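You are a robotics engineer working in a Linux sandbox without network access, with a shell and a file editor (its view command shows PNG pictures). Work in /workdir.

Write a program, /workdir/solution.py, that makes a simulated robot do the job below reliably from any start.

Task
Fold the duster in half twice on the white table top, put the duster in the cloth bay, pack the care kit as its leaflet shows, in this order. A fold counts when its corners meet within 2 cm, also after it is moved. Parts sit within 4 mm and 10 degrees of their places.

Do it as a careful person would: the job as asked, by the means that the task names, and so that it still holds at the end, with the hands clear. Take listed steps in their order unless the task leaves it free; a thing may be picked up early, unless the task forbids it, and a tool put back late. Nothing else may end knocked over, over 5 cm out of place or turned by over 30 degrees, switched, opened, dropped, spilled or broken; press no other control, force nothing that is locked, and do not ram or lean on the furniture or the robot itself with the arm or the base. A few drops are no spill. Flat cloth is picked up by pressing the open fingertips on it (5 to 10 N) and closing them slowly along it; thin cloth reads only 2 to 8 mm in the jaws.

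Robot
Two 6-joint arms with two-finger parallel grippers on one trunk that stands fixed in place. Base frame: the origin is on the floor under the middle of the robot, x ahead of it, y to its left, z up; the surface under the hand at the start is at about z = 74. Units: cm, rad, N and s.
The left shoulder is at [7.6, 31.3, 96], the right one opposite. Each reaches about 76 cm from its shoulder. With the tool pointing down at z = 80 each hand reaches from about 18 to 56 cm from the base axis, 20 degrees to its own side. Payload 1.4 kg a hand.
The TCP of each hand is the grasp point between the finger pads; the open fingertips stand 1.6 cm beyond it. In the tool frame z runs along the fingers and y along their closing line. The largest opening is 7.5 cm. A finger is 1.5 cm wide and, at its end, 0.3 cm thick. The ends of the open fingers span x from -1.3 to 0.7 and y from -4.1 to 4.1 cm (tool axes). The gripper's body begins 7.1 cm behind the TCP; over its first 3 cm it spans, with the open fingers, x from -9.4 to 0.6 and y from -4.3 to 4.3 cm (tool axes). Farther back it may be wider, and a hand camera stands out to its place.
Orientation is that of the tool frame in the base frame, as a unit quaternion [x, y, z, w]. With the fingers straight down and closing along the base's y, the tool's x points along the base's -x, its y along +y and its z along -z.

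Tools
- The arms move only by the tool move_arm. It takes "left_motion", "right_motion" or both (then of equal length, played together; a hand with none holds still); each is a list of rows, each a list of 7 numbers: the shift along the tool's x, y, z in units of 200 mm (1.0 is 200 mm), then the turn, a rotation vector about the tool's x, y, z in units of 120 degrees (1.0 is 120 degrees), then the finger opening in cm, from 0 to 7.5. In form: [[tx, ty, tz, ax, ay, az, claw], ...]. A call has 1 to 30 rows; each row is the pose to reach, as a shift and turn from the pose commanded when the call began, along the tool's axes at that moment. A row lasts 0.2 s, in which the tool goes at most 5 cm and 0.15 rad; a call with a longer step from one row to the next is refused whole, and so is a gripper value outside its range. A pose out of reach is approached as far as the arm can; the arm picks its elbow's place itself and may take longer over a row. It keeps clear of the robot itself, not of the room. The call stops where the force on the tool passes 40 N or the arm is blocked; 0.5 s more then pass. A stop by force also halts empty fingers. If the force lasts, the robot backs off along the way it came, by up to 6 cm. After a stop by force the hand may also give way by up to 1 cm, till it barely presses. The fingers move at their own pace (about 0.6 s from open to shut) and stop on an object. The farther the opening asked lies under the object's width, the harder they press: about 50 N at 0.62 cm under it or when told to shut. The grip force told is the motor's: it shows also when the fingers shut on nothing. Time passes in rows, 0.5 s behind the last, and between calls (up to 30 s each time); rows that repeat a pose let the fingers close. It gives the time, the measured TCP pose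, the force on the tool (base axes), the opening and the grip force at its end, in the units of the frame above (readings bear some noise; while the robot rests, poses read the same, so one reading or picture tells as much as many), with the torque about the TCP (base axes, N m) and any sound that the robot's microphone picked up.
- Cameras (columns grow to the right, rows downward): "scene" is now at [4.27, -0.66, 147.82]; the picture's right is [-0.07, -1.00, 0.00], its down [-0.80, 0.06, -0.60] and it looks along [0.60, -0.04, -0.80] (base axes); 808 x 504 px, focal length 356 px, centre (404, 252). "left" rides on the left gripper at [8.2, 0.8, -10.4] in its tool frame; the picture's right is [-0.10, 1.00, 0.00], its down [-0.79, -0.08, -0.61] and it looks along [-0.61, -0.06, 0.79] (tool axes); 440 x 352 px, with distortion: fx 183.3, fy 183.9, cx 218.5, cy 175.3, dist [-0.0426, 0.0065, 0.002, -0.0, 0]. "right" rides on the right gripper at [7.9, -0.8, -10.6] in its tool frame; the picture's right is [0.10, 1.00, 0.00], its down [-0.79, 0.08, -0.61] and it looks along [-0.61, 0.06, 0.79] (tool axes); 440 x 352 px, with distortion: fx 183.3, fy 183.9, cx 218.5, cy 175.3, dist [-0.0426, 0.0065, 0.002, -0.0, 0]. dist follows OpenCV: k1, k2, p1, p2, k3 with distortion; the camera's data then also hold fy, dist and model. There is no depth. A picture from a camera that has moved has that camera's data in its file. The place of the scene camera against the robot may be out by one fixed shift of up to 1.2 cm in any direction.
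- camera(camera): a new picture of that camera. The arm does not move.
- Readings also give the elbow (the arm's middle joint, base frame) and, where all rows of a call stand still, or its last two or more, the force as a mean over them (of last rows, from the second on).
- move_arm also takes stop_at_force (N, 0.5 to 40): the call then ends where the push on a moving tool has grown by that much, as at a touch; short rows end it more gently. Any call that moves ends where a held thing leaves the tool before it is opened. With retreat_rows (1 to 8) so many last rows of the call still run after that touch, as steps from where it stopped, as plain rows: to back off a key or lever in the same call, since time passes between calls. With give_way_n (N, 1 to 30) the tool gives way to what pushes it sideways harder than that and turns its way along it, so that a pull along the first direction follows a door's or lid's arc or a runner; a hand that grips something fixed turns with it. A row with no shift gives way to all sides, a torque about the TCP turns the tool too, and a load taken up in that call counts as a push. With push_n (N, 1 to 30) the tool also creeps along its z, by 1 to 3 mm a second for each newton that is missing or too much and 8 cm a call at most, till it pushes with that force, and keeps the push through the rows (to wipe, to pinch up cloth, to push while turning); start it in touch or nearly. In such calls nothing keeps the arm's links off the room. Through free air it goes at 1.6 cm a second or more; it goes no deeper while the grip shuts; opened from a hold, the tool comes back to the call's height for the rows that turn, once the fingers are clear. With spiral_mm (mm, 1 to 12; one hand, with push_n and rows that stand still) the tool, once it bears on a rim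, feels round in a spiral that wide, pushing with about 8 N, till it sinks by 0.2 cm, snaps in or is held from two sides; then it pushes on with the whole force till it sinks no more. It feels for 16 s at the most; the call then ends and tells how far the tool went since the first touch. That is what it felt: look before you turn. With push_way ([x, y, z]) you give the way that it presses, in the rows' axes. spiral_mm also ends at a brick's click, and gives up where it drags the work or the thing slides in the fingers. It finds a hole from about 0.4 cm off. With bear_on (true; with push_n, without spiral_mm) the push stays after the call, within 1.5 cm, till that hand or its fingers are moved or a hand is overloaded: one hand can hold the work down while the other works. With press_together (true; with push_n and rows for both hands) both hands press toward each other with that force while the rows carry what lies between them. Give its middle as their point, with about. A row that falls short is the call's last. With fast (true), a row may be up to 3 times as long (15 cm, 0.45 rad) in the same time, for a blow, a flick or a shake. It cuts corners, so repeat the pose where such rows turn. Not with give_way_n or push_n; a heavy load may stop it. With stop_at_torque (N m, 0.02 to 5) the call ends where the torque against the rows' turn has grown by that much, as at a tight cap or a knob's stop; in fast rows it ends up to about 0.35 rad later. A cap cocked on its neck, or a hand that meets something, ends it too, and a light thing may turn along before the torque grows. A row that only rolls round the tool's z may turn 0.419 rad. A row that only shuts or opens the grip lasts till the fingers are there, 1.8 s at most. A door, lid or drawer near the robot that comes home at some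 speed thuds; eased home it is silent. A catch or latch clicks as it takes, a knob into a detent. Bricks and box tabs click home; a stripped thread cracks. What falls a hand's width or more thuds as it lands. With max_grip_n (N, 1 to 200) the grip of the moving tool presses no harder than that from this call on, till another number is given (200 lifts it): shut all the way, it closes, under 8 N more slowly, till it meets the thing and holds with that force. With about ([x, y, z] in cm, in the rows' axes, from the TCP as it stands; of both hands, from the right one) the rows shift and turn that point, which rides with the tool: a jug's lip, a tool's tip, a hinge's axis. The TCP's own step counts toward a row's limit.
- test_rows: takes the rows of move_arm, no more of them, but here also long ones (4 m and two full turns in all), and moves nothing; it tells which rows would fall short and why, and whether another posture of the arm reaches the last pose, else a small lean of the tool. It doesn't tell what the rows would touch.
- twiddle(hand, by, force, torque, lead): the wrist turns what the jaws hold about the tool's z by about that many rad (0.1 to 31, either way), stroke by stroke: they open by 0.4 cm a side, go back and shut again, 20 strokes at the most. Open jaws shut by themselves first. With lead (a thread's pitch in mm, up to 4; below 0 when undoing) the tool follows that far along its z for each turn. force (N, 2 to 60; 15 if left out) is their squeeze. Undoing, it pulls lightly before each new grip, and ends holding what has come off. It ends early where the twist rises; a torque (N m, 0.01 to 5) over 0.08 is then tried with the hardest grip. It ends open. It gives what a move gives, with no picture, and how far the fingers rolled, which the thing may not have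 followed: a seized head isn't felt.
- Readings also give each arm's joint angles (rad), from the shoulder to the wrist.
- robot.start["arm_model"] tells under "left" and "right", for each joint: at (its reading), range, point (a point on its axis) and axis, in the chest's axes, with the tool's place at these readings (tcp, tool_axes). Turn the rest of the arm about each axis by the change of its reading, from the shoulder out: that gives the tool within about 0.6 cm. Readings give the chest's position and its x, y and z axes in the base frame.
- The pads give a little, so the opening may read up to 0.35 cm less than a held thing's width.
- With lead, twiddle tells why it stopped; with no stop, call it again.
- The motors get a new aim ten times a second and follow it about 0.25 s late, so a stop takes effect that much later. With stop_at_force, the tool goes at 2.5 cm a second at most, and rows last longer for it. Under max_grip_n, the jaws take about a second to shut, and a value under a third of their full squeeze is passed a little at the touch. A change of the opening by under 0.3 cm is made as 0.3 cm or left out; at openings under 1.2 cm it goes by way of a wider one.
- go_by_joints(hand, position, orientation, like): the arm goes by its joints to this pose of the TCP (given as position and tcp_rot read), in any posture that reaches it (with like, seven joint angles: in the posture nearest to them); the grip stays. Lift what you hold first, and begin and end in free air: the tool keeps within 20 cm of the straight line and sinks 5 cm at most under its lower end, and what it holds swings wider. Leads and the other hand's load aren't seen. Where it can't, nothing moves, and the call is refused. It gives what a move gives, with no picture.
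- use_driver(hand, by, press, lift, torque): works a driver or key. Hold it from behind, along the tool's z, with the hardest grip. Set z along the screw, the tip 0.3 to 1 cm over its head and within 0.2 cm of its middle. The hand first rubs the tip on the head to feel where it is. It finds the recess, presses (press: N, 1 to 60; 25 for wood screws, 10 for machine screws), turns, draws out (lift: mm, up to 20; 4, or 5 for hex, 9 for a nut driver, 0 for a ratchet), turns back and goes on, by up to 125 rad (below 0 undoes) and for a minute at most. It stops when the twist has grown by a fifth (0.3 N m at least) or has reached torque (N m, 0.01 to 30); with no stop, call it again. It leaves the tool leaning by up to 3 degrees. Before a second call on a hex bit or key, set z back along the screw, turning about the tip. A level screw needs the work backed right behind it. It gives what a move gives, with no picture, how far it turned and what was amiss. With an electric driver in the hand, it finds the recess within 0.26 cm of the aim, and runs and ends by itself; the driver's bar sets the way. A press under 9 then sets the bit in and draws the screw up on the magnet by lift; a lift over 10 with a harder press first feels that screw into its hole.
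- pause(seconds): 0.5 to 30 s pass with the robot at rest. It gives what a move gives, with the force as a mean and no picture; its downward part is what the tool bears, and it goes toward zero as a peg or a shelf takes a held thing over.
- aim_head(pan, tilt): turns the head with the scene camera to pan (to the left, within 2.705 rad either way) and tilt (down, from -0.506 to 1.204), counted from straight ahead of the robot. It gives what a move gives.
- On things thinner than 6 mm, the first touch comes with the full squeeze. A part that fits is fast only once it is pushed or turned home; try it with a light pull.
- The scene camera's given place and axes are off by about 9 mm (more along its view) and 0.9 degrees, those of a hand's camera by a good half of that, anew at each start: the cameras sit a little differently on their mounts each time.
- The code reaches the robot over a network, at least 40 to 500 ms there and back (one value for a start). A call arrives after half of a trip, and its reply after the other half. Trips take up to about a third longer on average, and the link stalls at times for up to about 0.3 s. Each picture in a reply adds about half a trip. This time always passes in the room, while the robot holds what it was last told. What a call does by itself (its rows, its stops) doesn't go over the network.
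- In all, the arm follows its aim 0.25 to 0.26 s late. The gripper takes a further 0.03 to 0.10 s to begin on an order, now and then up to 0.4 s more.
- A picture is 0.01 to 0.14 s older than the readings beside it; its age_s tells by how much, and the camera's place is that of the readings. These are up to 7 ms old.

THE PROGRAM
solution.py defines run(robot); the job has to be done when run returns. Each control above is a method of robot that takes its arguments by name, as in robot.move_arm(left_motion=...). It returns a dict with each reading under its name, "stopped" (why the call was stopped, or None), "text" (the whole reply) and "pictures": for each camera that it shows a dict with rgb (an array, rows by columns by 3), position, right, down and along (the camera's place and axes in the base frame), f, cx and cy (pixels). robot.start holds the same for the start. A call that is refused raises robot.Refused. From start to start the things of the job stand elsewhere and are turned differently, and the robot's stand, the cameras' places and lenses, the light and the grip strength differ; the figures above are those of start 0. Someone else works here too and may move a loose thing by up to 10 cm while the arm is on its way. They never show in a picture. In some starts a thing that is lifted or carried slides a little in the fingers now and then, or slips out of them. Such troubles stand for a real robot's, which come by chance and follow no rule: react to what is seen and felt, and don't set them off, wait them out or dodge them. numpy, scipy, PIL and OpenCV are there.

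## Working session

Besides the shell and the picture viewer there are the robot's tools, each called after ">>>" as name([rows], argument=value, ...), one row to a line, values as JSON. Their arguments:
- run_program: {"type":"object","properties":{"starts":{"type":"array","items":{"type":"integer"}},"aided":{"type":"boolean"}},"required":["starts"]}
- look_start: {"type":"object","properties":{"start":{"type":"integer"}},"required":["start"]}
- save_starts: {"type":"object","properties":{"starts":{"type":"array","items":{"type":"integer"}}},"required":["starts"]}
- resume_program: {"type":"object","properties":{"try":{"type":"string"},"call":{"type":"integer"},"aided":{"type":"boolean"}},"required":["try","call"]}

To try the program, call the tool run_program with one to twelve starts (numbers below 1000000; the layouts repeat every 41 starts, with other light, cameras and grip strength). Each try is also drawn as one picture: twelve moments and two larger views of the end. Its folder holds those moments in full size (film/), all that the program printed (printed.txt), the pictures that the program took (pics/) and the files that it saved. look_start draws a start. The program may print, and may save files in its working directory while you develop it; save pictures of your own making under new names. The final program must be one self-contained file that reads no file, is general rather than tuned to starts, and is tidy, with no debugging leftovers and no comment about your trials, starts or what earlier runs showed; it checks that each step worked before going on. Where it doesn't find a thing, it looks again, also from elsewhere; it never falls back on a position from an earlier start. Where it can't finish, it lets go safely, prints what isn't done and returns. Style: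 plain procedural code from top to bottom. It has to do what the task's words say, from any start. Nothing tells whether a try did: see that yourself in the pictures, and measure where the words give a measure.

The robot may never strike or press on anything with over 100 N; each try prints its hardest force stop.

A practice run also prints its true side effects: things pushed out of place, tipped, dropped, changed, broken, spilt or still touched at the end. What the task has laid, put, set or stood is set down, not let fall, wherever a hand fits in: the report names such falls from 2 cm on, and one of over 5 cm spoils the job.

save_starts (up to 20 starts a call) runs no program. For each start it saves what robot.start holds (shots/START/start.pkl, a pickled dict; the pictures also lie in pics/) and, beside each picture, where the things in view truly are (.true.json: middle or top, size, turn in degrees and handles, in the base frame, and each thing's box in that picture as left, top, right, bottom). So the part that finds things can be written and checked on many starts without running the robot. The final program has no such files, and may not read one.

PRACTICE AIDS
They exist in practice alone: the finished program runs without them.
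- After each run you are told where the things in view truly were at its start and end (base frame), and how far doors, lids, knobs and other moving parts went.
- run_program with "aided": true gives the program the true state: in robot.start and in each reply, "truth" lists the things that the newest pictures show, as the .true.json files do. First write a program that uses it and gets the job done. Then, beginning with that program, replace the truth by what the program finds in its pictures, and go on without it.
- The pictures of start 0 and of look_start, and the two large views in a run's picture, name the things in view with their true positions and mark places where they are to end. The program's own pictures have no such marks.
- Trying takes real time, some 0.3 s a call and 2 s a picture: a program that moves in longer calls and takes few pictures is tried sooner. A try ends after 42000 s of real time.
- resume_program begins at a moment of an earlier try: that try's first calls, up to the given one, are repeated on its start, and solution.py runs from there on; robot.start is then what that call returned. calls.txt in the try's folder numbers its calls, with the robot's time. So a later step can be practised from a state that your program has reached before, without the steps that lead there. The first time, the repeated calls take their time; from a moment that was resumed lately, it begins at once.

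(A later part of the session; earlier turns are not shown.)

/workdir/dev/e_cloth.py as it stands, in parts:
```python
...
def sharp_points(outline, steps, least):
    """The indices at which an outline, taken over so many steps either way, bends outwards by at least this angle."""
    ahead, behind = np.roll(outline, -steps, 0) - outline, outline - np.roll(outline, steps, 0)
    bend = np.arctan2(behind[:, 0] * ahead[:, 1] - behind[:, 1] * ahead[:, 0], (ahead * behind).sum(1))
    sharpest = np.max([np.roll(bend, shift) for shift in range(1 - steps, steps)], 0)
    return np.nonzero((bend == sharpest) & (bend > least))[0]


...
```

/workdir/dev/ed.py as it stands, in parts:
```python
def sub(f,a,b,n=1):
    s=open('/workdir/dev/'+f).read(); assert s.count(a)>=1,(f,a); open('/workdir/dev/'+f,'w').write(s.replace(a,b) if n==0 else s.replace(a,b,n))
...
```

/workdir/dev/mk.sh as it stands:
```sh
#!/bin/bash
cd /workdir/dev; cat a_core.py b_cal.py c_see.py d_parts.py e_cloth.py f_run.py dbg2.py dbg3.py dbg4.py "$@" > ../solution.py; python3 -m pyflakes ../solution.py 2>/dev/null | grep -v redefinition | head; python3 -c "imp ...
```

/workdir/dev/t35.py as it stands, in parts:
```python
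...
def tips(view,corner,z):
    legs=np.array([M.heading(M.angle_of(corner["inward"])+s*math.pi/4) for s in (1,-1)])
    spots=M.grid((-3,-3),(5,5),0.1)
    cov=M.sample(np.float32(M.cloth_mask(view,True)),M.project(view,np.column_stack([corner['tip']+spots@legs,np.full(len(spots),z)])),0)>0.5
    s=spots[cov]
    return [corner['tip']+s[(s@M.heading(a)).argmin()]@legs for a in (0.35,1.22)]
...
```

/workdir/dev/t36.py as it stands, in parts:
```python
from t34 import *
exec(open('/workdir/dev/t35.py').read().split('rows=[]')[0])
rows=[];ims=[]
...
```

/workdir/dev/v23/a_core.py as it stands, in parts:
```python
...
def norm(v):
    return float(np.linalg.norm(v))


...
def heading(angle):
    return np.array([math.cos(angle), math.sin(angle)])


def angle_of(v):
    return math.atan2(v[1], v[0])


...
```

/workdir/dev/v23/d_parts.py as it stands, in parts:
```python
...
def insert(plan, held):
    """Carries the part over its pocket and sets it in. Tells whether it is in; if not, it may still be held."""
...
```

View /tmp/m.png

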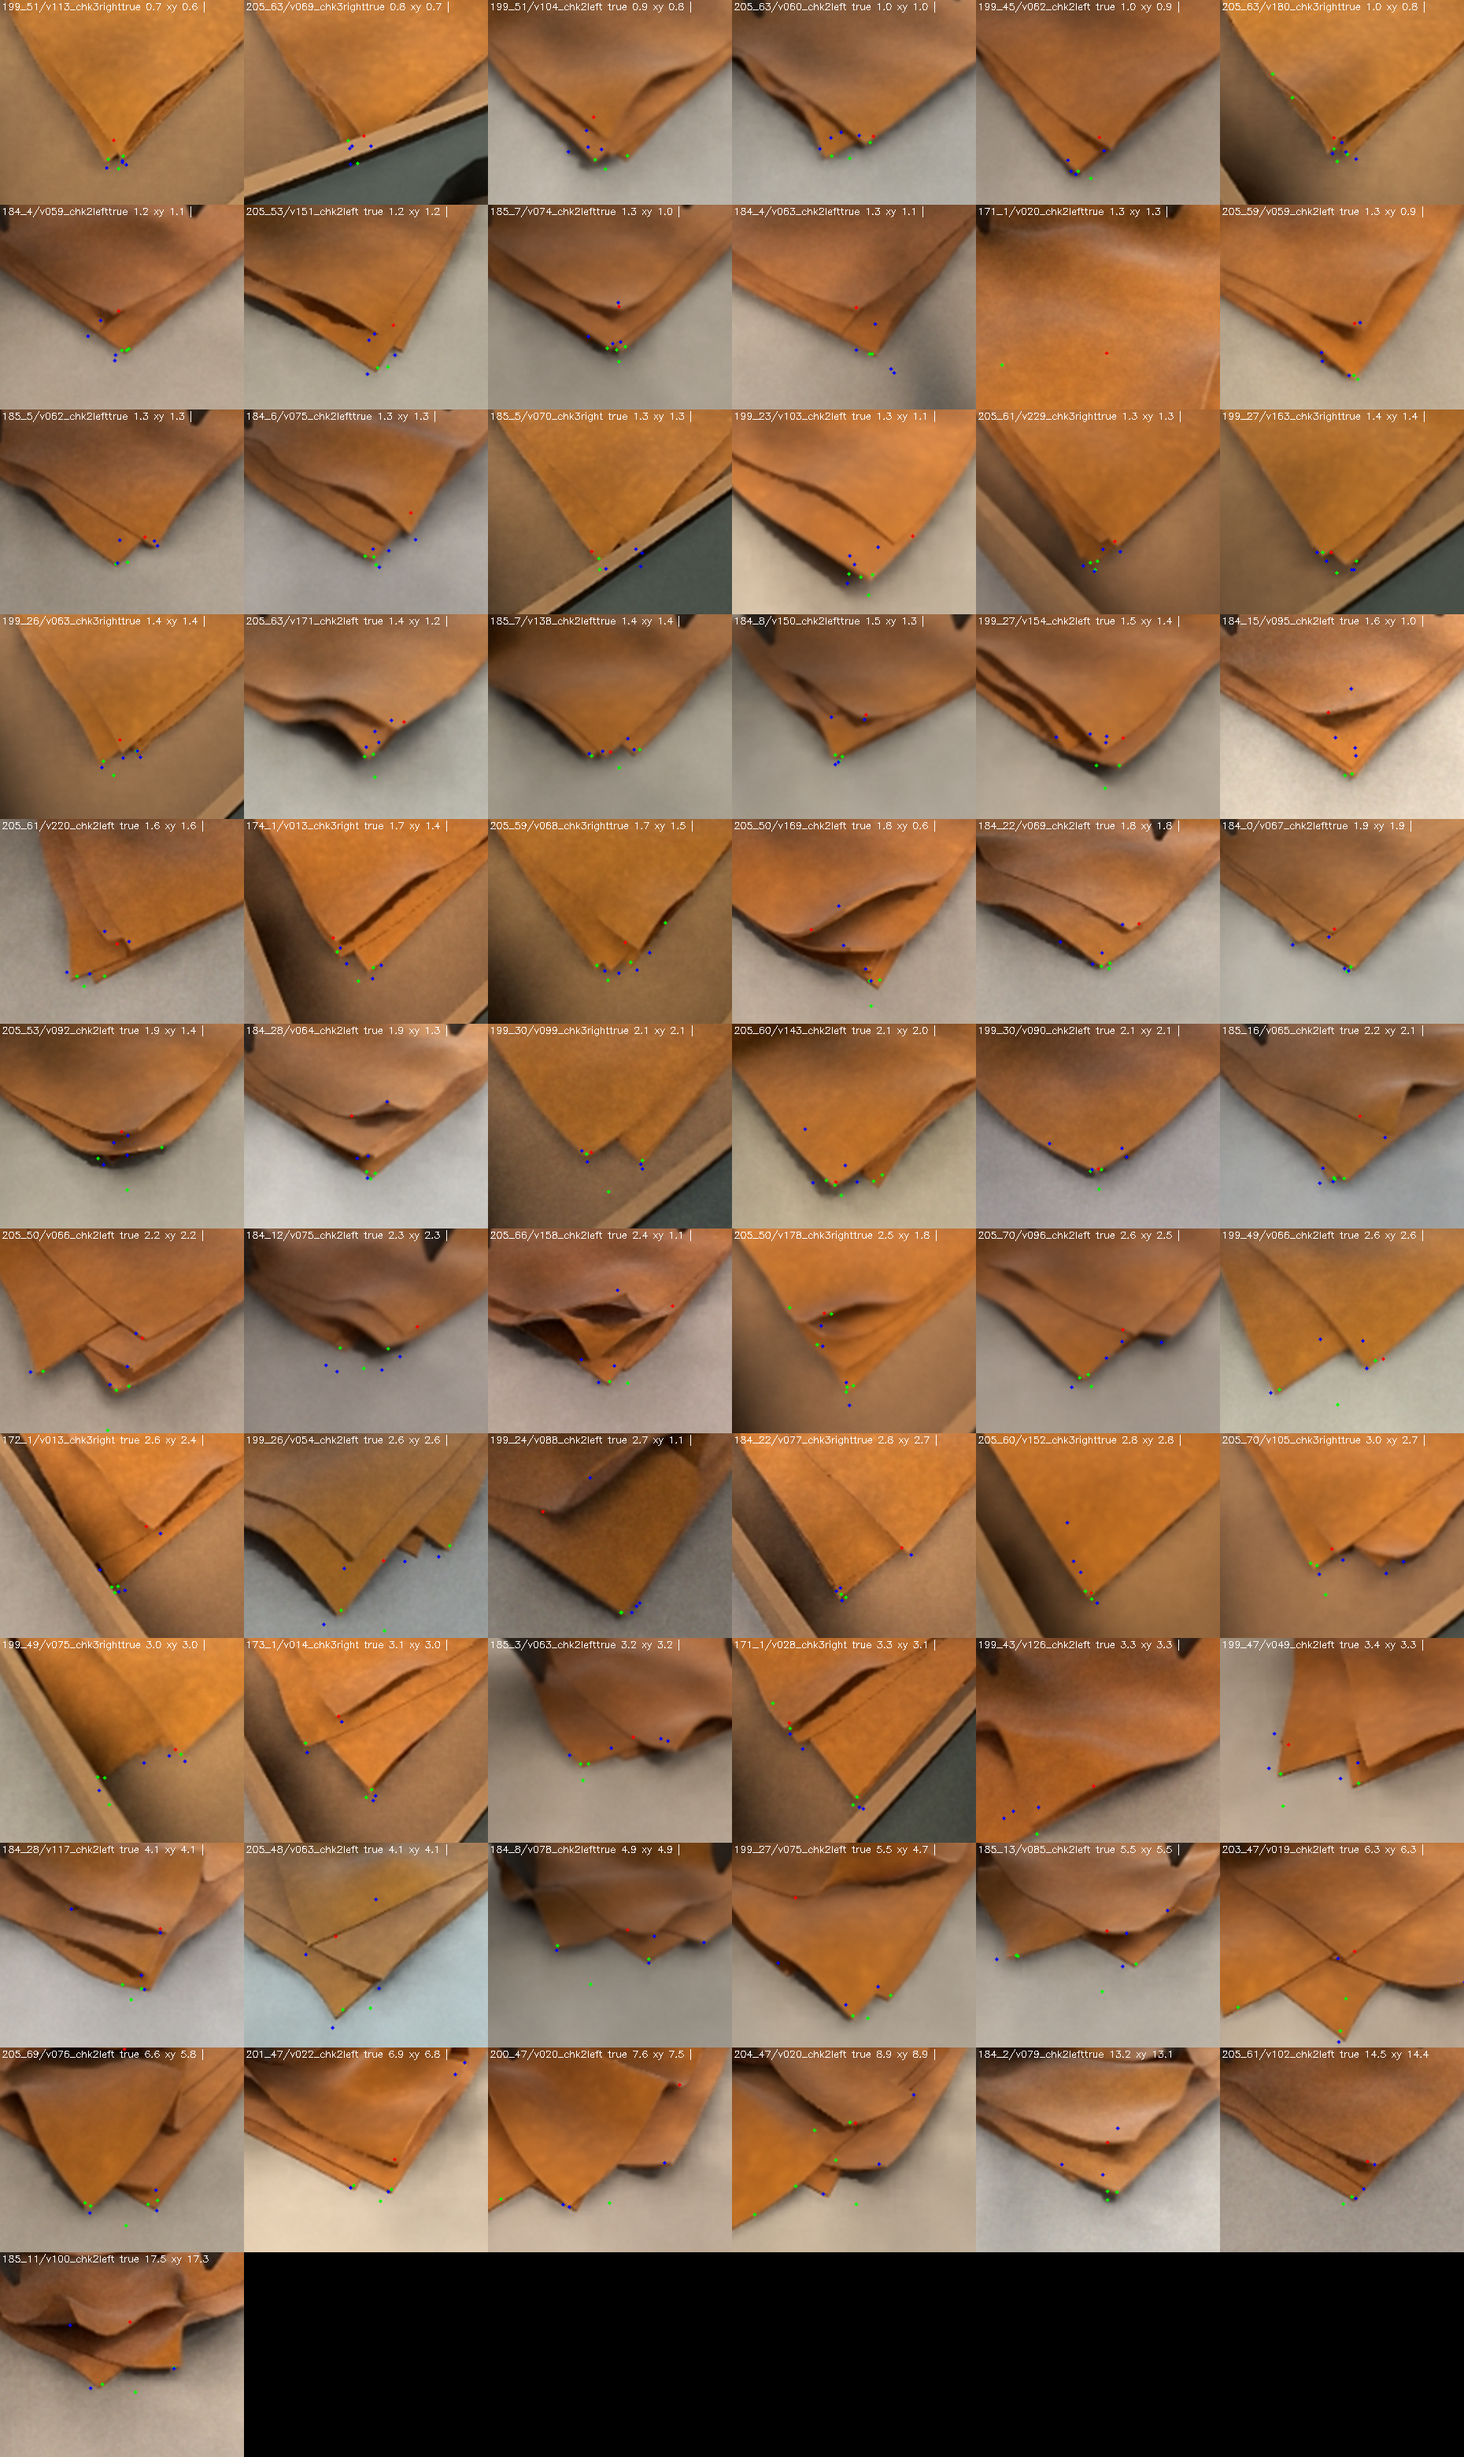

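```bash
cd /workdir/dev; cat > /tmp/e.py <<'EOF'
import sys; sys.path.insert(0,'/workdir/dev')
from ed import *
sub('e_cloth.py','''    return [outline[(outline @ heading(angle_of(corner["inward"]) + turn)).argmin()] for turn in (-0.44, 0.44)] + \\
        [tip for tip in outline[sharp_points(outline, 3, 0.85)] if norm(tip - corner["tip"]) < 5]
''','''    tips, inward = [], angle_of(corner["inward"])
    for side in (1, -1):
        on_leg = outline[(outline - corner["tip"]) @ heading(inward + side * math.pi / 4) < 0.45]
        tips.append(outline[(outline @ heading(inward + side * 0.44)).argmin()])
        tips.append(min(on_leg, key=lambda point: norm(point - corner["tip"]), default=corner["tip"]))
    return tips
''')
EOF
python3 /tmp/e.py; ./mk.sh l2.py; python3 t36.py '205*/v*chk[23]*.pkl' '199*/v*chk[23]*.pkl' '185*/v*chk[23]*.pkl' '17*/v*chk[23]*.pkl' '18[0-4]*/v*chk[23]*.pkl' 2>&1 | grep -v corner | awk '{print $1,$3,$8,$10,$12,$14}' | sed 's/\/v[0-9]*_chk/ /; s/left//; s/right//' | head -54 | paste - - -; for d in ../runs/{184,185,199,205}_*; do grep -h "SHOW shut\|SHOW down\|RELEASED\|is_square" $d/log.txt | sed 's/.*SHOW.* F [-0-9.]* \([0-9.]* [0-9.]*\) far.*/\1/; s/.*RELEASED/REL/; s/.*is_square \(....\)[0-9]* \(....\)[0-9]* \(....\).*/sq \1 \2 \3/' | awk '/^0/{if(p)print ""; p=0} {printf "%s | ", $0} /REL/{p=1} END{if(NR)print ""}'; done | cut -c1-150
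```

```text
199_51 3 0.7 0.8 0.7 0.8 0.82	205_63 3 0.8 0.9 0.7 1.2 0.70	199_51 2 0.9 1.6 1.2 1.6 0.79
205_63 2 1.0 0.9 0.4 1.1 0.80	199_45 2 1.0 1.0 2.3 1.0 0.76	205_63 3 1.0 0.8 0.7 0.8 0.66
184_4 2 1.2 1.8 2.2 1.8 0.82	205_53 2 1.2 1.3 0.3 1.4 0.79	185_7 2 1.3 2.0 1.9 2.0 0.83
184_4 2 1.3 2.0 2.5 2.0 0.82	171_1 2 1.3 0.0 0.0 2.6 0.00	205_59 2 1.3 1.4 0.9 1.4 0.78
185_5 2 1.3 1.0 1.4 1.2 0.78	184_6 2 1.3 2.2 2.2 2.2 0.82	185_5 3 1.3 0.7 0.9 0.7 0.79
199_23 2 1.3 1.7 0.5 1.7 0.81	205_61 3 1.3 1.2 1.4 1.2 0.82	199_27 3 1.4 0.7 0.6 1.2 0.81
199_26 3 1.4 1.2 1.0 1.2 0.81	205_63 2 1.4 1.9 0.2 1.9 0.69	185_7 2 1.4 0.6 0.9 1.3 0.79
184_8 2 1.5 2.2 2.2 2.2 0.82	199_27 2 1.5 1.3 0.2 1.3 0.79	184_15 2 1.6 2.3 1.7 2.3 0.81
205_61 2 1.6 1.3 1.3 1.3 0.78	174_1 3 1.7 1.7 1.8 1.8 0.81	205_59 3 1.7 1.4 1.4 1.4 0.73
205_50 2 1.8 2.2 2.3 2.2 0.78	184_22 2 1.8 2.0 2.2 2.0 0.80	184_0 2 1.9 1.7 1.9 1.7 0.82
205_53 2 1.9 1.8 0.9 1.8 0.78	184_28 2 1.9 2.6 2.6 2.6 0.83	199_30 3 2.1 1.3 1.1 1.9 0.76
205_60 2 2.1 0.4 2.4 0.9 0.76	199_30 2 2.1 0.6 1.7 0.6 0.78	185_16 2 2.2 2.5 2.5 2.5 0.82
205_50 2 2.2 1.9 1.7 2.1 0.71	184_12 2 2.3 2.9 4.1 2.9 0.77	205_66 2 2.4 3.5 2.4 3.6 0.80
205_50 3 2.5 2.9 3.0 2.9 0.72	205_70 2 2.6 2.1 1.1 2.1 0.74	199_49 2 2.6 1.5 1.6 2.5 0.60
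172_1 3 2.6 2.6 2.4 2.6 0.81	199_26 2 2.6 1.3 1.1 2.5 0.71	199_24 2 2.7 3.7 4.2 3.7 0.77
184_22 3 2.8 2.5 2.3 2.6 0.81	205_60 3 2.8 0.2 0.2 0.3 0.82	205_70 3 3.0 1.5 1.8 2.8 0.65
199_49 3 3.0 2.8 1.1 2.9 0.68	173_1 3 3.1 3.2 3.3 3.2 0.72	185_3 2 3.2 2.5 2.7 2.5 0.77
171_1 3 3.3 3.5 2.3 3.5 0.67	199_43 2 3.3 0.0 0.0 2.8 0.00	199_47 2 3.4 1.9 3.0 2.5 0.72
0.2 0.23 | 0.2 0.23 | REL (0.1 0.2 0.1) (0.6 -1.6 0.2) (-0.3 -1.0 0.3) max 1.9 | sq 14.9 15.5 0.94 | sq 14.9 15.5 0.94 | sq 14.9 15.5 0.95 | 
0.22 0.18 | 0.22 0.18 | REL (-0.0 0.5 0.0) (-1.5 1.8 0.4) (-0.5 2.0 0.6) max 2.3 | sq 14.7 16.0 0.92 | sq 14.7 16.0 0.92 | 
0.21 0.21 | 0.21 0.22 | REL (0.2 0.9 0.1) (0.1 0.8 0.2) (-0.5 0.2 1.3) max 1.6 | sq 14.7 14.9 0.95 | sq 14.7 14.9 0.95 | 
0.21 0.21 | 0.21 0.21 | REL (-1.0 0.5 0.3) (1.3 -1.5 2.6) (-1.7 -0.2 1.6) max 3.8 | sq 14.9 15.7 0.81 | sq 14.9 15.7 0.81 | 
0.8 0.22 | 0.2 0.22 | REL (-0.1 1.5 0.4) (-1.1 1.2 1.2) (-12.2 -3.7 1.5) max 13.2 | sq 14.9 15.0 0.93 | sq 14.9 15.0 0.93 | 
0.22 0.19 | 0.22 0.19 | REL (-0.5 1.2 0.0) (0.0 1.3 0.0) (-1.4 1.1 0.4) max 1.8 | sq 14.6 14.8 0.94 | sq 14.6 14.8 0.94 | sq 15.0 15.6 0.92 | sq 15.0 
0.24 0.21 | 0.24 0.24 | REL (-0.1 -0.0 0.6) (0.1 -0.2 0.6) (-1.2 -0.3 1.5) max 1.9 | sq 14.7 14.9 0.94 | sq 14.7 14.9 0.94 | 
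0.21 0.21 | 0.21 0.21 | REL (0.0 -0.1 0.4) (-0.4 -4.1 0.2) (-1.0 -0.4 1.0) max 4.1 | sq 14.5 15.2 0.93 | sq 14.5 15.2 0.93 | 
0.2 0.12 | 0.2 0.12 | REL (0.2 0.1 0.0) (0.1 -1.0 0.2) (-0.2 -0.7 0.7) max 1.2 | sq 14.9 15.1 0.95 | sq 14.9 15.1 0.95 | sq 14.9 15.8 0.94 | sq 14.9 1
0.22 0.18 | 0.2 0.16 | REL (0.4 0.6 0.1) (-0.1 0.5 0.2) (-0.9 0.8 0.2) max 1.3 | sq 14.9 15.0 0.95 | sq 14.9 15.0 0.95 | 
0.2 0.2 | 0.2 0.2 | REL (-1.6 0.9 0.4) (2.2 -2.2 0.8) (-0.5 -0.2 0.6) max 4.9 | sq 15.1 15.2 0.89 | sq 15.1 15.2 0.89 | 
0.2 0.15 | 0.2 0.15 | REL (0.1 0.0 0.0) (-0.6 -1.1 0.6) (-1.0 0.0 0.9) max 1.5 | sq 14.8 14.9 0.95 | sq 14.8 14.9 0.95 | 
0.0 0.09 | 0.18 0.18 | 0.18 0.18 | REL (-2.5 1.2 0.3) (0.1 -0.8 2.0) (-11.2 -13.2 2.7) max 17.5 | sq 14.8 15.7 0.89 | sq 14.8 15.7 0.89 | 
0.21 0.21 | 0.21 0.21 | REL (-2.2 0.0 0.9) (2.5 -2.7 0.3) (-0.1 0.1 1.1) max 5.5 | sq 14.9 15.1 0.90 | sq 14.9 15.1 0.90 | 
0.22 0.13 | 0.22 0.13 | REL (0.4 0.3 0.0) (0.1 0.6 0.1) (-1.8 0.5 0.3) max 2.2 | sq 14.8 14.9 0.95 | sq 14.8 14.9 0.95 | sq 14.7 14.8 0.96 | sq 15.6 1
0.2 0.24 | 
0.17 0.23 | 0.17 0.23 | REL (-1.7 1.6 0.8) (0.1 1.8 1.2) (-14.5 -11.9 1.2) max 20.0 | sq 15.0 17.9 0.86 | sq 15.0 17.9 0.86 | 
0.22 0.22 | 0.22 0.22 | REL (-1.7 0.8 0.1) (1.3 -0.4 0.0) (-0.9 1.5 0.8) max 3.2 | sq 15.3 16.0 0.89 | sq 15.3 16.0 0.89 | sq 15.5 16.0 0.89 | sq 15.5
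0.21 0.2 | 0.21 0.2 | REL (-0.6 0.8 0.0) (0.7 0.5 0.0) (-0.5 0.9 0.0) max 1.3 | sq 14.9 14.9 0.92 | sq 14.9 14.9 0.92 | sq 14.8 15.6 0.92 | sq 15.6 15
0.2 0.2 | 0.2 0.2 | REL (-0.4 1.0 0.3) (-0.2 0.9 0.3) (-0.8 0.3 0.9) max 1.3 | sq 14.9 15.3 0.95 | sq 14.9 15.3 0.95 | sq 14.9 15.0 0.96 | sq 14.9 15.
0.2 0.17 | 0.2 0.17 | REL (0.3 0.5 0.1) (1.4 -0.1 0.3) (1.1 0.1 0.3) max 1.4 | sq 14.6 14.9 0.92 | sq 14.6 14.9 0.92 | sq 15.1 15.5 0.89 | sq 15.1 16.
0.22 0.2 | 0.22 0.2 | REL (0.8 0.3 0.4) (3.6 -2.6 -0.4) (3.0 -3.0 -0.2) max 4.5 | sq 15.6 16.5 0.84 | sq 15.6 16.5 0.84 | 
0.21 0.21 | 0.21 0.21 | REL (0.1 0.2 0.0) (0.9 0.7 0.7) (-0.2 0.6 0.5) max 1.3 | sq 14.9 15.1 0.93 | sq 15.1 15.5 0.91 | 
0.21 0.21 | 0.21 0.21 | REL (0.1 -0.0 0.0) (0.3 0.1 0.1) (0.1 -0.8 2.4) max 2.5 | 
0.21 0.22 | 0.21 0.23 | REL (-0.5 0.5 0.0) (1.9 -0.4 0.0) (1.2 -0.5 0.6) max 2.6 | sq 15.0 15.2 0.87 | sq 15.2 15.2 0.89 | sq 15.4 15.9 0.87 | 
0.2 0.19 | 0.22 0.19 | REL (-1.0 2.4 0.0) (-0.2 2.1 0.0) (-4.2 -0.3 2.8) max 5.5 | 
0.22 0.22 | 0.22 0.22 | REL (0.3 0.2 0.2) (0.6 -1.1 -0.3) (0.2 -0.3 0.1) max 1.5 | sq 14.9 14.9 0.92 | sq 14.7 15.4 0.95 | sq 15.2 16.2 0.86 | 
0.22 0.18 | 0.22 0.18 | REL (-0.1 -0.2 0.1) (1.0 -1.8 0.0) (1.0 -0.1 0.3) max 2.1 | sq 14.3 14.9 0.93 | sq 15.0 15.7 0.90 | sq 15.5 16.3 0.87 | 
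0.24 0.2 | 0.2 0.2 | REL (-0.9 0.3 0.0) (2.3 -0.2 0.0) (-0.2 0.1 0.2) max 3.3 | 
0.21 0.22 | 0.21 0.22 | REL (0.1 0.4 0.0) (0.2 0.4 0.2) (-0.4 0.8 0.5) max 1.0 | 
0.2 0.24 | 0.2 0.24 | REL (-1.5 2.5 0.0) (0.1 1.3 0.0) (-1.9 2.7 0.5) max 3.4 | 
0.2 0.23 | 0.2 0.23 | REL (-0.8 0.9 0.0) (1.8 0.4 0.0) (-0.3 1.6 0.0) max 2.6 | sq 15.1 15.7 0.91 | sq 15.9 16.0 0.90 | sq 15.3 16.6 0.85 | 
0.21 0.21 | 0.21 0.21 | REL (0.3 -0.0 0.3) (0.7 -0.2 0.4) (0.2 -0.3 0.5) max 0.9 | sq 14.7 15.0 0.95 | sq 15.2 15.5 0.92 | sq 15.6 16.0 0.87 | 
0.2 0.23 | 0.2 0.23 | REL (-1.1 0.3 0.4) (-3.4 -2.4 0.8) (-0.8 -2.1 1.0) max 4.2 | 
0.21 0.21 | 0.21 0.18 | REL (-0.3 0.2 0.3) (0.8 -1.6 -0.3) (-1.0 -0.3 0.2) max 2.2 | sq 15.0 15.4 0.92 | sq 15.3 15.4 0.93 | 
0.21 0.18 | 0.21 0.18 | REL (-0.1 -0.2 0.1) (0.3 -0.4 1.0) (0.1 -0.6 1.7) max 1.8 | sq 14.7 15.1 0.93 | sq 14.9 15.5 0.93 | sq 15.8 16.0 0.89 | 
0.2 0.23 | 0.2 0.25 | REL (0.8 0.4 0.1) (0.7 1.2 0.9) (0.6 1.2 1.4) max 1.9 | sq 15.3 15.6 0.90 | sq 15.4 15.6 0.91 | 
0.23 0.23 | 0.2 0.23 | REL (0.2 0.8 0.0) (1.0 0.6 0.0) (0.4 0.1 0.2) max 1.2 | sq 14.6 15.2 0.90 | sq 15.5 15.8 0.88 | 
0.22 0.19 | 0.22 0.19 | REL (-0.1 -0.1 0.1) (-0.1 0.7 0.0) (-0.7 0.6 0.9) max 1.3 | sq 14.9 15.6 0.90 | sq 14.9 15.2 0.94 | sq 15.0 16.4 0.87 | 
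0.21 0.21 | 0.21 0.21 | REL (-0.0 -0.4 0.2) (-0.0 -2.0 0.3) (0.9 -0.3 0.5) max 2.1 | sq 15.2 15.3 0.85 | sq 14.5 15.5 0.91 | sq 15.2 15.3 0.85 | 
0.16 0.12 | 0.16 0.12 | REL (-0.4 -0.0 0.0) (-11.1 -9.2 1.2) (-0.7 0.1 0.7) max 14.5 | sq 14.6 16.4 0.89 | sq 14.2 17.2 0.91 | 
0.2 0.2 | 0.2 0.18 | REL (0.4 -0.4 0.0) (-0.7 -0.5 0.4) (-1.1 0.1 0.4) max 1.6 | sq 15.2 15.3 0.93 | sq 14.8 15.2 0.94 | sq 14.9 15.6 0.89 | 
0.22 0.2 | 0.22 0.2 | REL (0.3 -0.1 0.0) (0.8 0.1 0.1) (-0.1 0.6 0.2) max 1.0 | sq 14.8 15.5 0.91 | sq 15.0 15.5 0.93 | sq 15.4 15.8 0.86 | 
0.22 0.22 | 0.22 0.22 | REL (0.0 -0.1 0.3) (1.0 0.5 0.9) (0.2 0.6 1.1) max 1.4 | sq 14.6 15.2 0.94 | sq 15.0 15.5 0.92 | sq 15.3 16.2 0.85 | 
0.21 0.21 | 0.21 0.21 | REL (0.7 0.0 0.0) (0.4 -0.8 0.1) (-0.2 0.1 2.2) max 2.4 | 
0.2 0.2 | 0.2 0.2 | REL (-0.1 -0.1 0.4) (0.9 -1.1 0.0) (-3.7 -4.4 3.2) max 6.6 | 
0.21 0.23 | 0.21 0.23 | REL (-0.9 1.2 0.6) (1.3 0.1 0.1) (-0.3 0.4 0.6) max 2.6 | sq 14.9 15.2 0.92 | sq 15.4 15.4 0.92 | sq 15.3 16.0 0.79 | 
```

```bash
cd /workdir/dev; ls; wc -l a_core.py b_cal.py c_see.py d_parts.py e_cloth.py f_run.py l2.py; cat f_run.py; cat l2.py
```

```text
a_core.py
a_core_v7.py
b.sh
b_cal.py
build.py
c_see.py
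chk.py
cl0.py
cl1.py
cl2.py
core0.py
core1.py
crop.py
d_parts.py
d_parts_v1.py
d_parts_v18.py
dbg0.py
dbg1.py
dbg2.py
dbg3.py
dbg4.py
dz.py
e1.py
e10.py
e11.py
e2.py
e3.py
e4.py
e5.py
e6.py
e7.py
e8.py
e9.py
e_cloth.py
e_cloth_old.py
e_cloth_v10.py
e_cloth_v11.py
e_cloth_v12.py
e_cloth_v13.py
e_cloth_v14.py
e_cloth_v14b.py
e_cloth_v15.py
e_cloth_v16.py
e_cloth_v17.py
e_cloth_v18b.py
e_cloth_v2.py
e_cloth_v3.py
e_cloth_v4.py
e_cloth_v5.py
e_cloth_v6.py
e_cloth_v7.py
e_cloth_v8.py
e_cloth_v9.py
ed.py
f1.py
f2.py
f_run.py
f_run_v15.py
f_run_v16.py
g0.py
g1.py
g2.py
g3.py
g4.py
g5.py
h0.py
h1.py
h2.py
h3.py
h4.py
i0.py
j0.py
j1.py
j2.py
j3.py
j4.py
j5.py
j6.py
j7.py
j8.py
j9.py
k1.py
k10.py
k11.py
k12.py
k2.py
k3.py
k4.py
k5.py
k6.py
k7.py
k8.py
k9.py
l0.py
l1.py
l2.py
last.sh
lg.sh
m0.py
m1.py
m16.py
m2.py
m3.py
mk.sh
mm.py
mock.py
multi.py
n1.py
n10.py
n11.py
n2.py
n3.py
n4.py
n5.py
n6.py
n7.py
n8.py
n9.py
p1.py
p10.py
p11.py
p12.py
p2.py
p3.py
p4.py
p5.py
p6.py
p7.py
p8.py
p9.py
pt.py
q0.py
q1.py
q2.py
r.sh
r5.sh
s2.py
s3.py
s4.py
sel.py
show.py
st.py
sum.sh
t10.py
t11.py
t12.py
t13.py
t14.py
t15.py
t16.py
t17.py
t18.py
t19.py
t2.py
t20.py
t21.py
t22.py
t23.py
t24.py
t25.py
t26.py
t27.py
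t28.py
t29.py
t3.py
t30.py
t31.py
t32.py
t33.py
t34.py
t35.py
t36.py
t37.py
t38.py
t39.py
t4.py
t40.py
t5.py
t6.py
t7.py
t8.py
t9.py
t_ik.py
tops.py
u0.py
undefined.py
v1.py
v19
v2.py
v20
v21
v22
v23
variants.txt
vis0.py
vv.py
w1.py
w2.py
w3.py
w4.py
x0.py
x1.py
x2.py
x3.py
x4.py
x5.py
x6.py
x7.py
y1.py
y2.py
z3.py
zoom.py
zz.py
   406 a_core.py
   155 b_cal.py
   304 c_see.py
   726 d_parts.py
  1076 e_cloth.py
   111 f_run.py
    26 l2.py
  2804 total


# ---------------------------------------------------------------- the job

CLOTH_STEPS = 120


def start_again(outline):
    """Forgets the folds that have gone wrong, and notes a place where the duster has a free corner."""
    middle, angle, length, width = rectangle_of(outline)
    print("REJECTED", S["folds"], dists())  # DEV
    if S["folds"] == 1:
        S["trailing"] = middle + left_of(heading(angle)) * width / 2 - heading(angle) * length / 2
    else:
        S["trailing"] = open_corner(outline)["tip"]
    was_strip = S["folds"] == 1 and abs(angle) > 1.1 and length > 27 and width < 18
    S.update(folds=0, chance=0.0)
    if was_strip:
        unfold(outline)


def work_on_duster(outline, losses, apart):
    """Makes the next step with the duster as it lies. Tells whether it lies folded in the bay, with its corners less
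    than apart from each other."""
    folds, (middle, angle, _, _) = S["folds"] * (losses < 4 and not S["askew"]), rectangle_of(outline)
    if folds == 3 and is_in_bay(outline) and is_square(outline) and layers_meet({"right": open_corner(outline)}, apart):
        return True
    if folds == 2 and is_square(outline):
        locate_caddy()
        (stow if is_beside_bay(outline) else slide_to_bay)(outline)
    elif folds == 1 and is_strip(outline):
        (turn_strip if abs(angle) > 0.2 or middle[0] < 47 else second_fold)(outline)
    elif S["folds"]:
        start_again(outline)
    else:
        S["chance"] = min(S["chance"] + 0.5, 5.0)
        spread_more(outline, S["chance"] + 4 * losses)
    return False


def fold_and_stow():
    """Works on the duster, looking at it before each step, till it lies folded in the bay. While there are
    steps enough to begin anew, its corners have to meet with a margin."""
    S.update({"folds": 0, "askew": False, "chance": 0.0, "last step": "", "trailing": S["zone"]})
    losses = 0
    for steps_left in range(CLOTH_STEPS, 0, -1):
        try:
            withdraw()
            outline = see_cloth("loop")
            note_duster(outline)
            each_round(outline)  # DEV
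            if work_on_duster(outline, losses, 1.75 if steps_left > 30 else 2.0):
                S["duster"] = None
                return
            losses = 0
        except LostHold:
            lost()  # DEV
            lay_aside()
            losses += 1
    raise Failed("the duster does not lie folded in the cloth bay")


def get_ready():
    """Finds everything and makes room for the work."""
    survey_things(calibrate())
    S["caddy's first y"] = S["caddy"][0][1]
    choose_zone()
    park(*SIDE)
    note_duster(see_cloth())
    bring_pockets_in_reach()
    read_labels()
    park(*SIDE)


def put_caddy_back():
    slide_caddy_sideways(S["caddy's first y"])


def free_hands():
    """After a step that could not be finished: lowers what a hand still holds till it rests, lets go and withdraws."""
    note(S["robot"].pause(seconds=0.5))
    resync(*SIDE)
    for hand in SIDE:
        if is_loaded(hand):
            lower_load(hand)
    park(*SIDE)


def attempt(what, step, *arguments):
    """Makes a step of the job. If it fails, frees the hands and says so. Tells whether it is done."""
    try:
        step(*arguments)
        return True
    except (Failed, S["robot"].Refused) as reason:
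        print(f"Not done: {what} ({reason}).")
        free_hands()
        return False


def run(robot):
    begin(robot)
    if not attempt("the whole job", get_ready):
        return
    attempt("making room for the duster", clear_zone)
    attempt("folding the duster and putting it in the cloth bay", fold_and_stow)
    for name in 2 * list(PARTS):
        if name not in S["packed"]:
            attempt(f"packing the part '{name}'", pack, name)
    attempt("putting the caddy back", put_caddy_back)
    park(*SIDE)
    print("In the cloth bay:", "the folded duster." if S["duster"] is None else "nothing.", "Packed:", ", ".join(S["packed"]))

def lost():
    import traceback, sys
    print('LOST', gap('left'), gap('right'), [f.name for f in traceback.extract_tb(sys.exc_info()[2])][1:])

def each_round(outline):
    pickle.dump((outline, tr(), gauge()), open('o%03d.pkl' % _N[0], 'wb'))
    _, angle, _, _ = rectangle_of(outline)
    if S['last']['time'] > S.setdefault('limit', S['last']['time'] + LIMIT) + 300 * (S['folds'] > 0 and not S['askew']): raise Failed('time')
    if S['folds'] == 1 and abs(angle) <= 0.2: print('TURNED', strip_err(heading(angle + math.pi / 2))); mark('turned%d' % _N[0])
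    if S['folds'] == 2: mark('packet%d' % _N[0]); print('PACKET')
    if S['folds'] == 3: mark('bay%d' % _N[0]); q = in_caddy_frame(outline) - [BAY_X, 0]; print('INBAY', is_in_bay(outline), q.min(0), q.max(0))

def checked(hand, view, corners, seen, tips):
    S['far'] = corners
    if S['folds'] == 1: S.pop('layers', None)
    sample_view(view, 'chk%d%s' % (S['folds'], hand), heading(S.get('open corner', 0) - math.pi / 4))
    print('MEASURE', S['folds'], hand, seen and '%.1f %.1f' % (max(norm(a - b) for a in tips for b in tips), norm(tips[0] - corners[hand]['tip'])))

def oracle(meet):
    if S['folds'] == 1: print('FOLDED', strip_err(heading(0)), meet)
    print('VERDICT', S['folds'], meet, dists())
    return meet

LIMIT = 2700
PAT_PICS = ()
```

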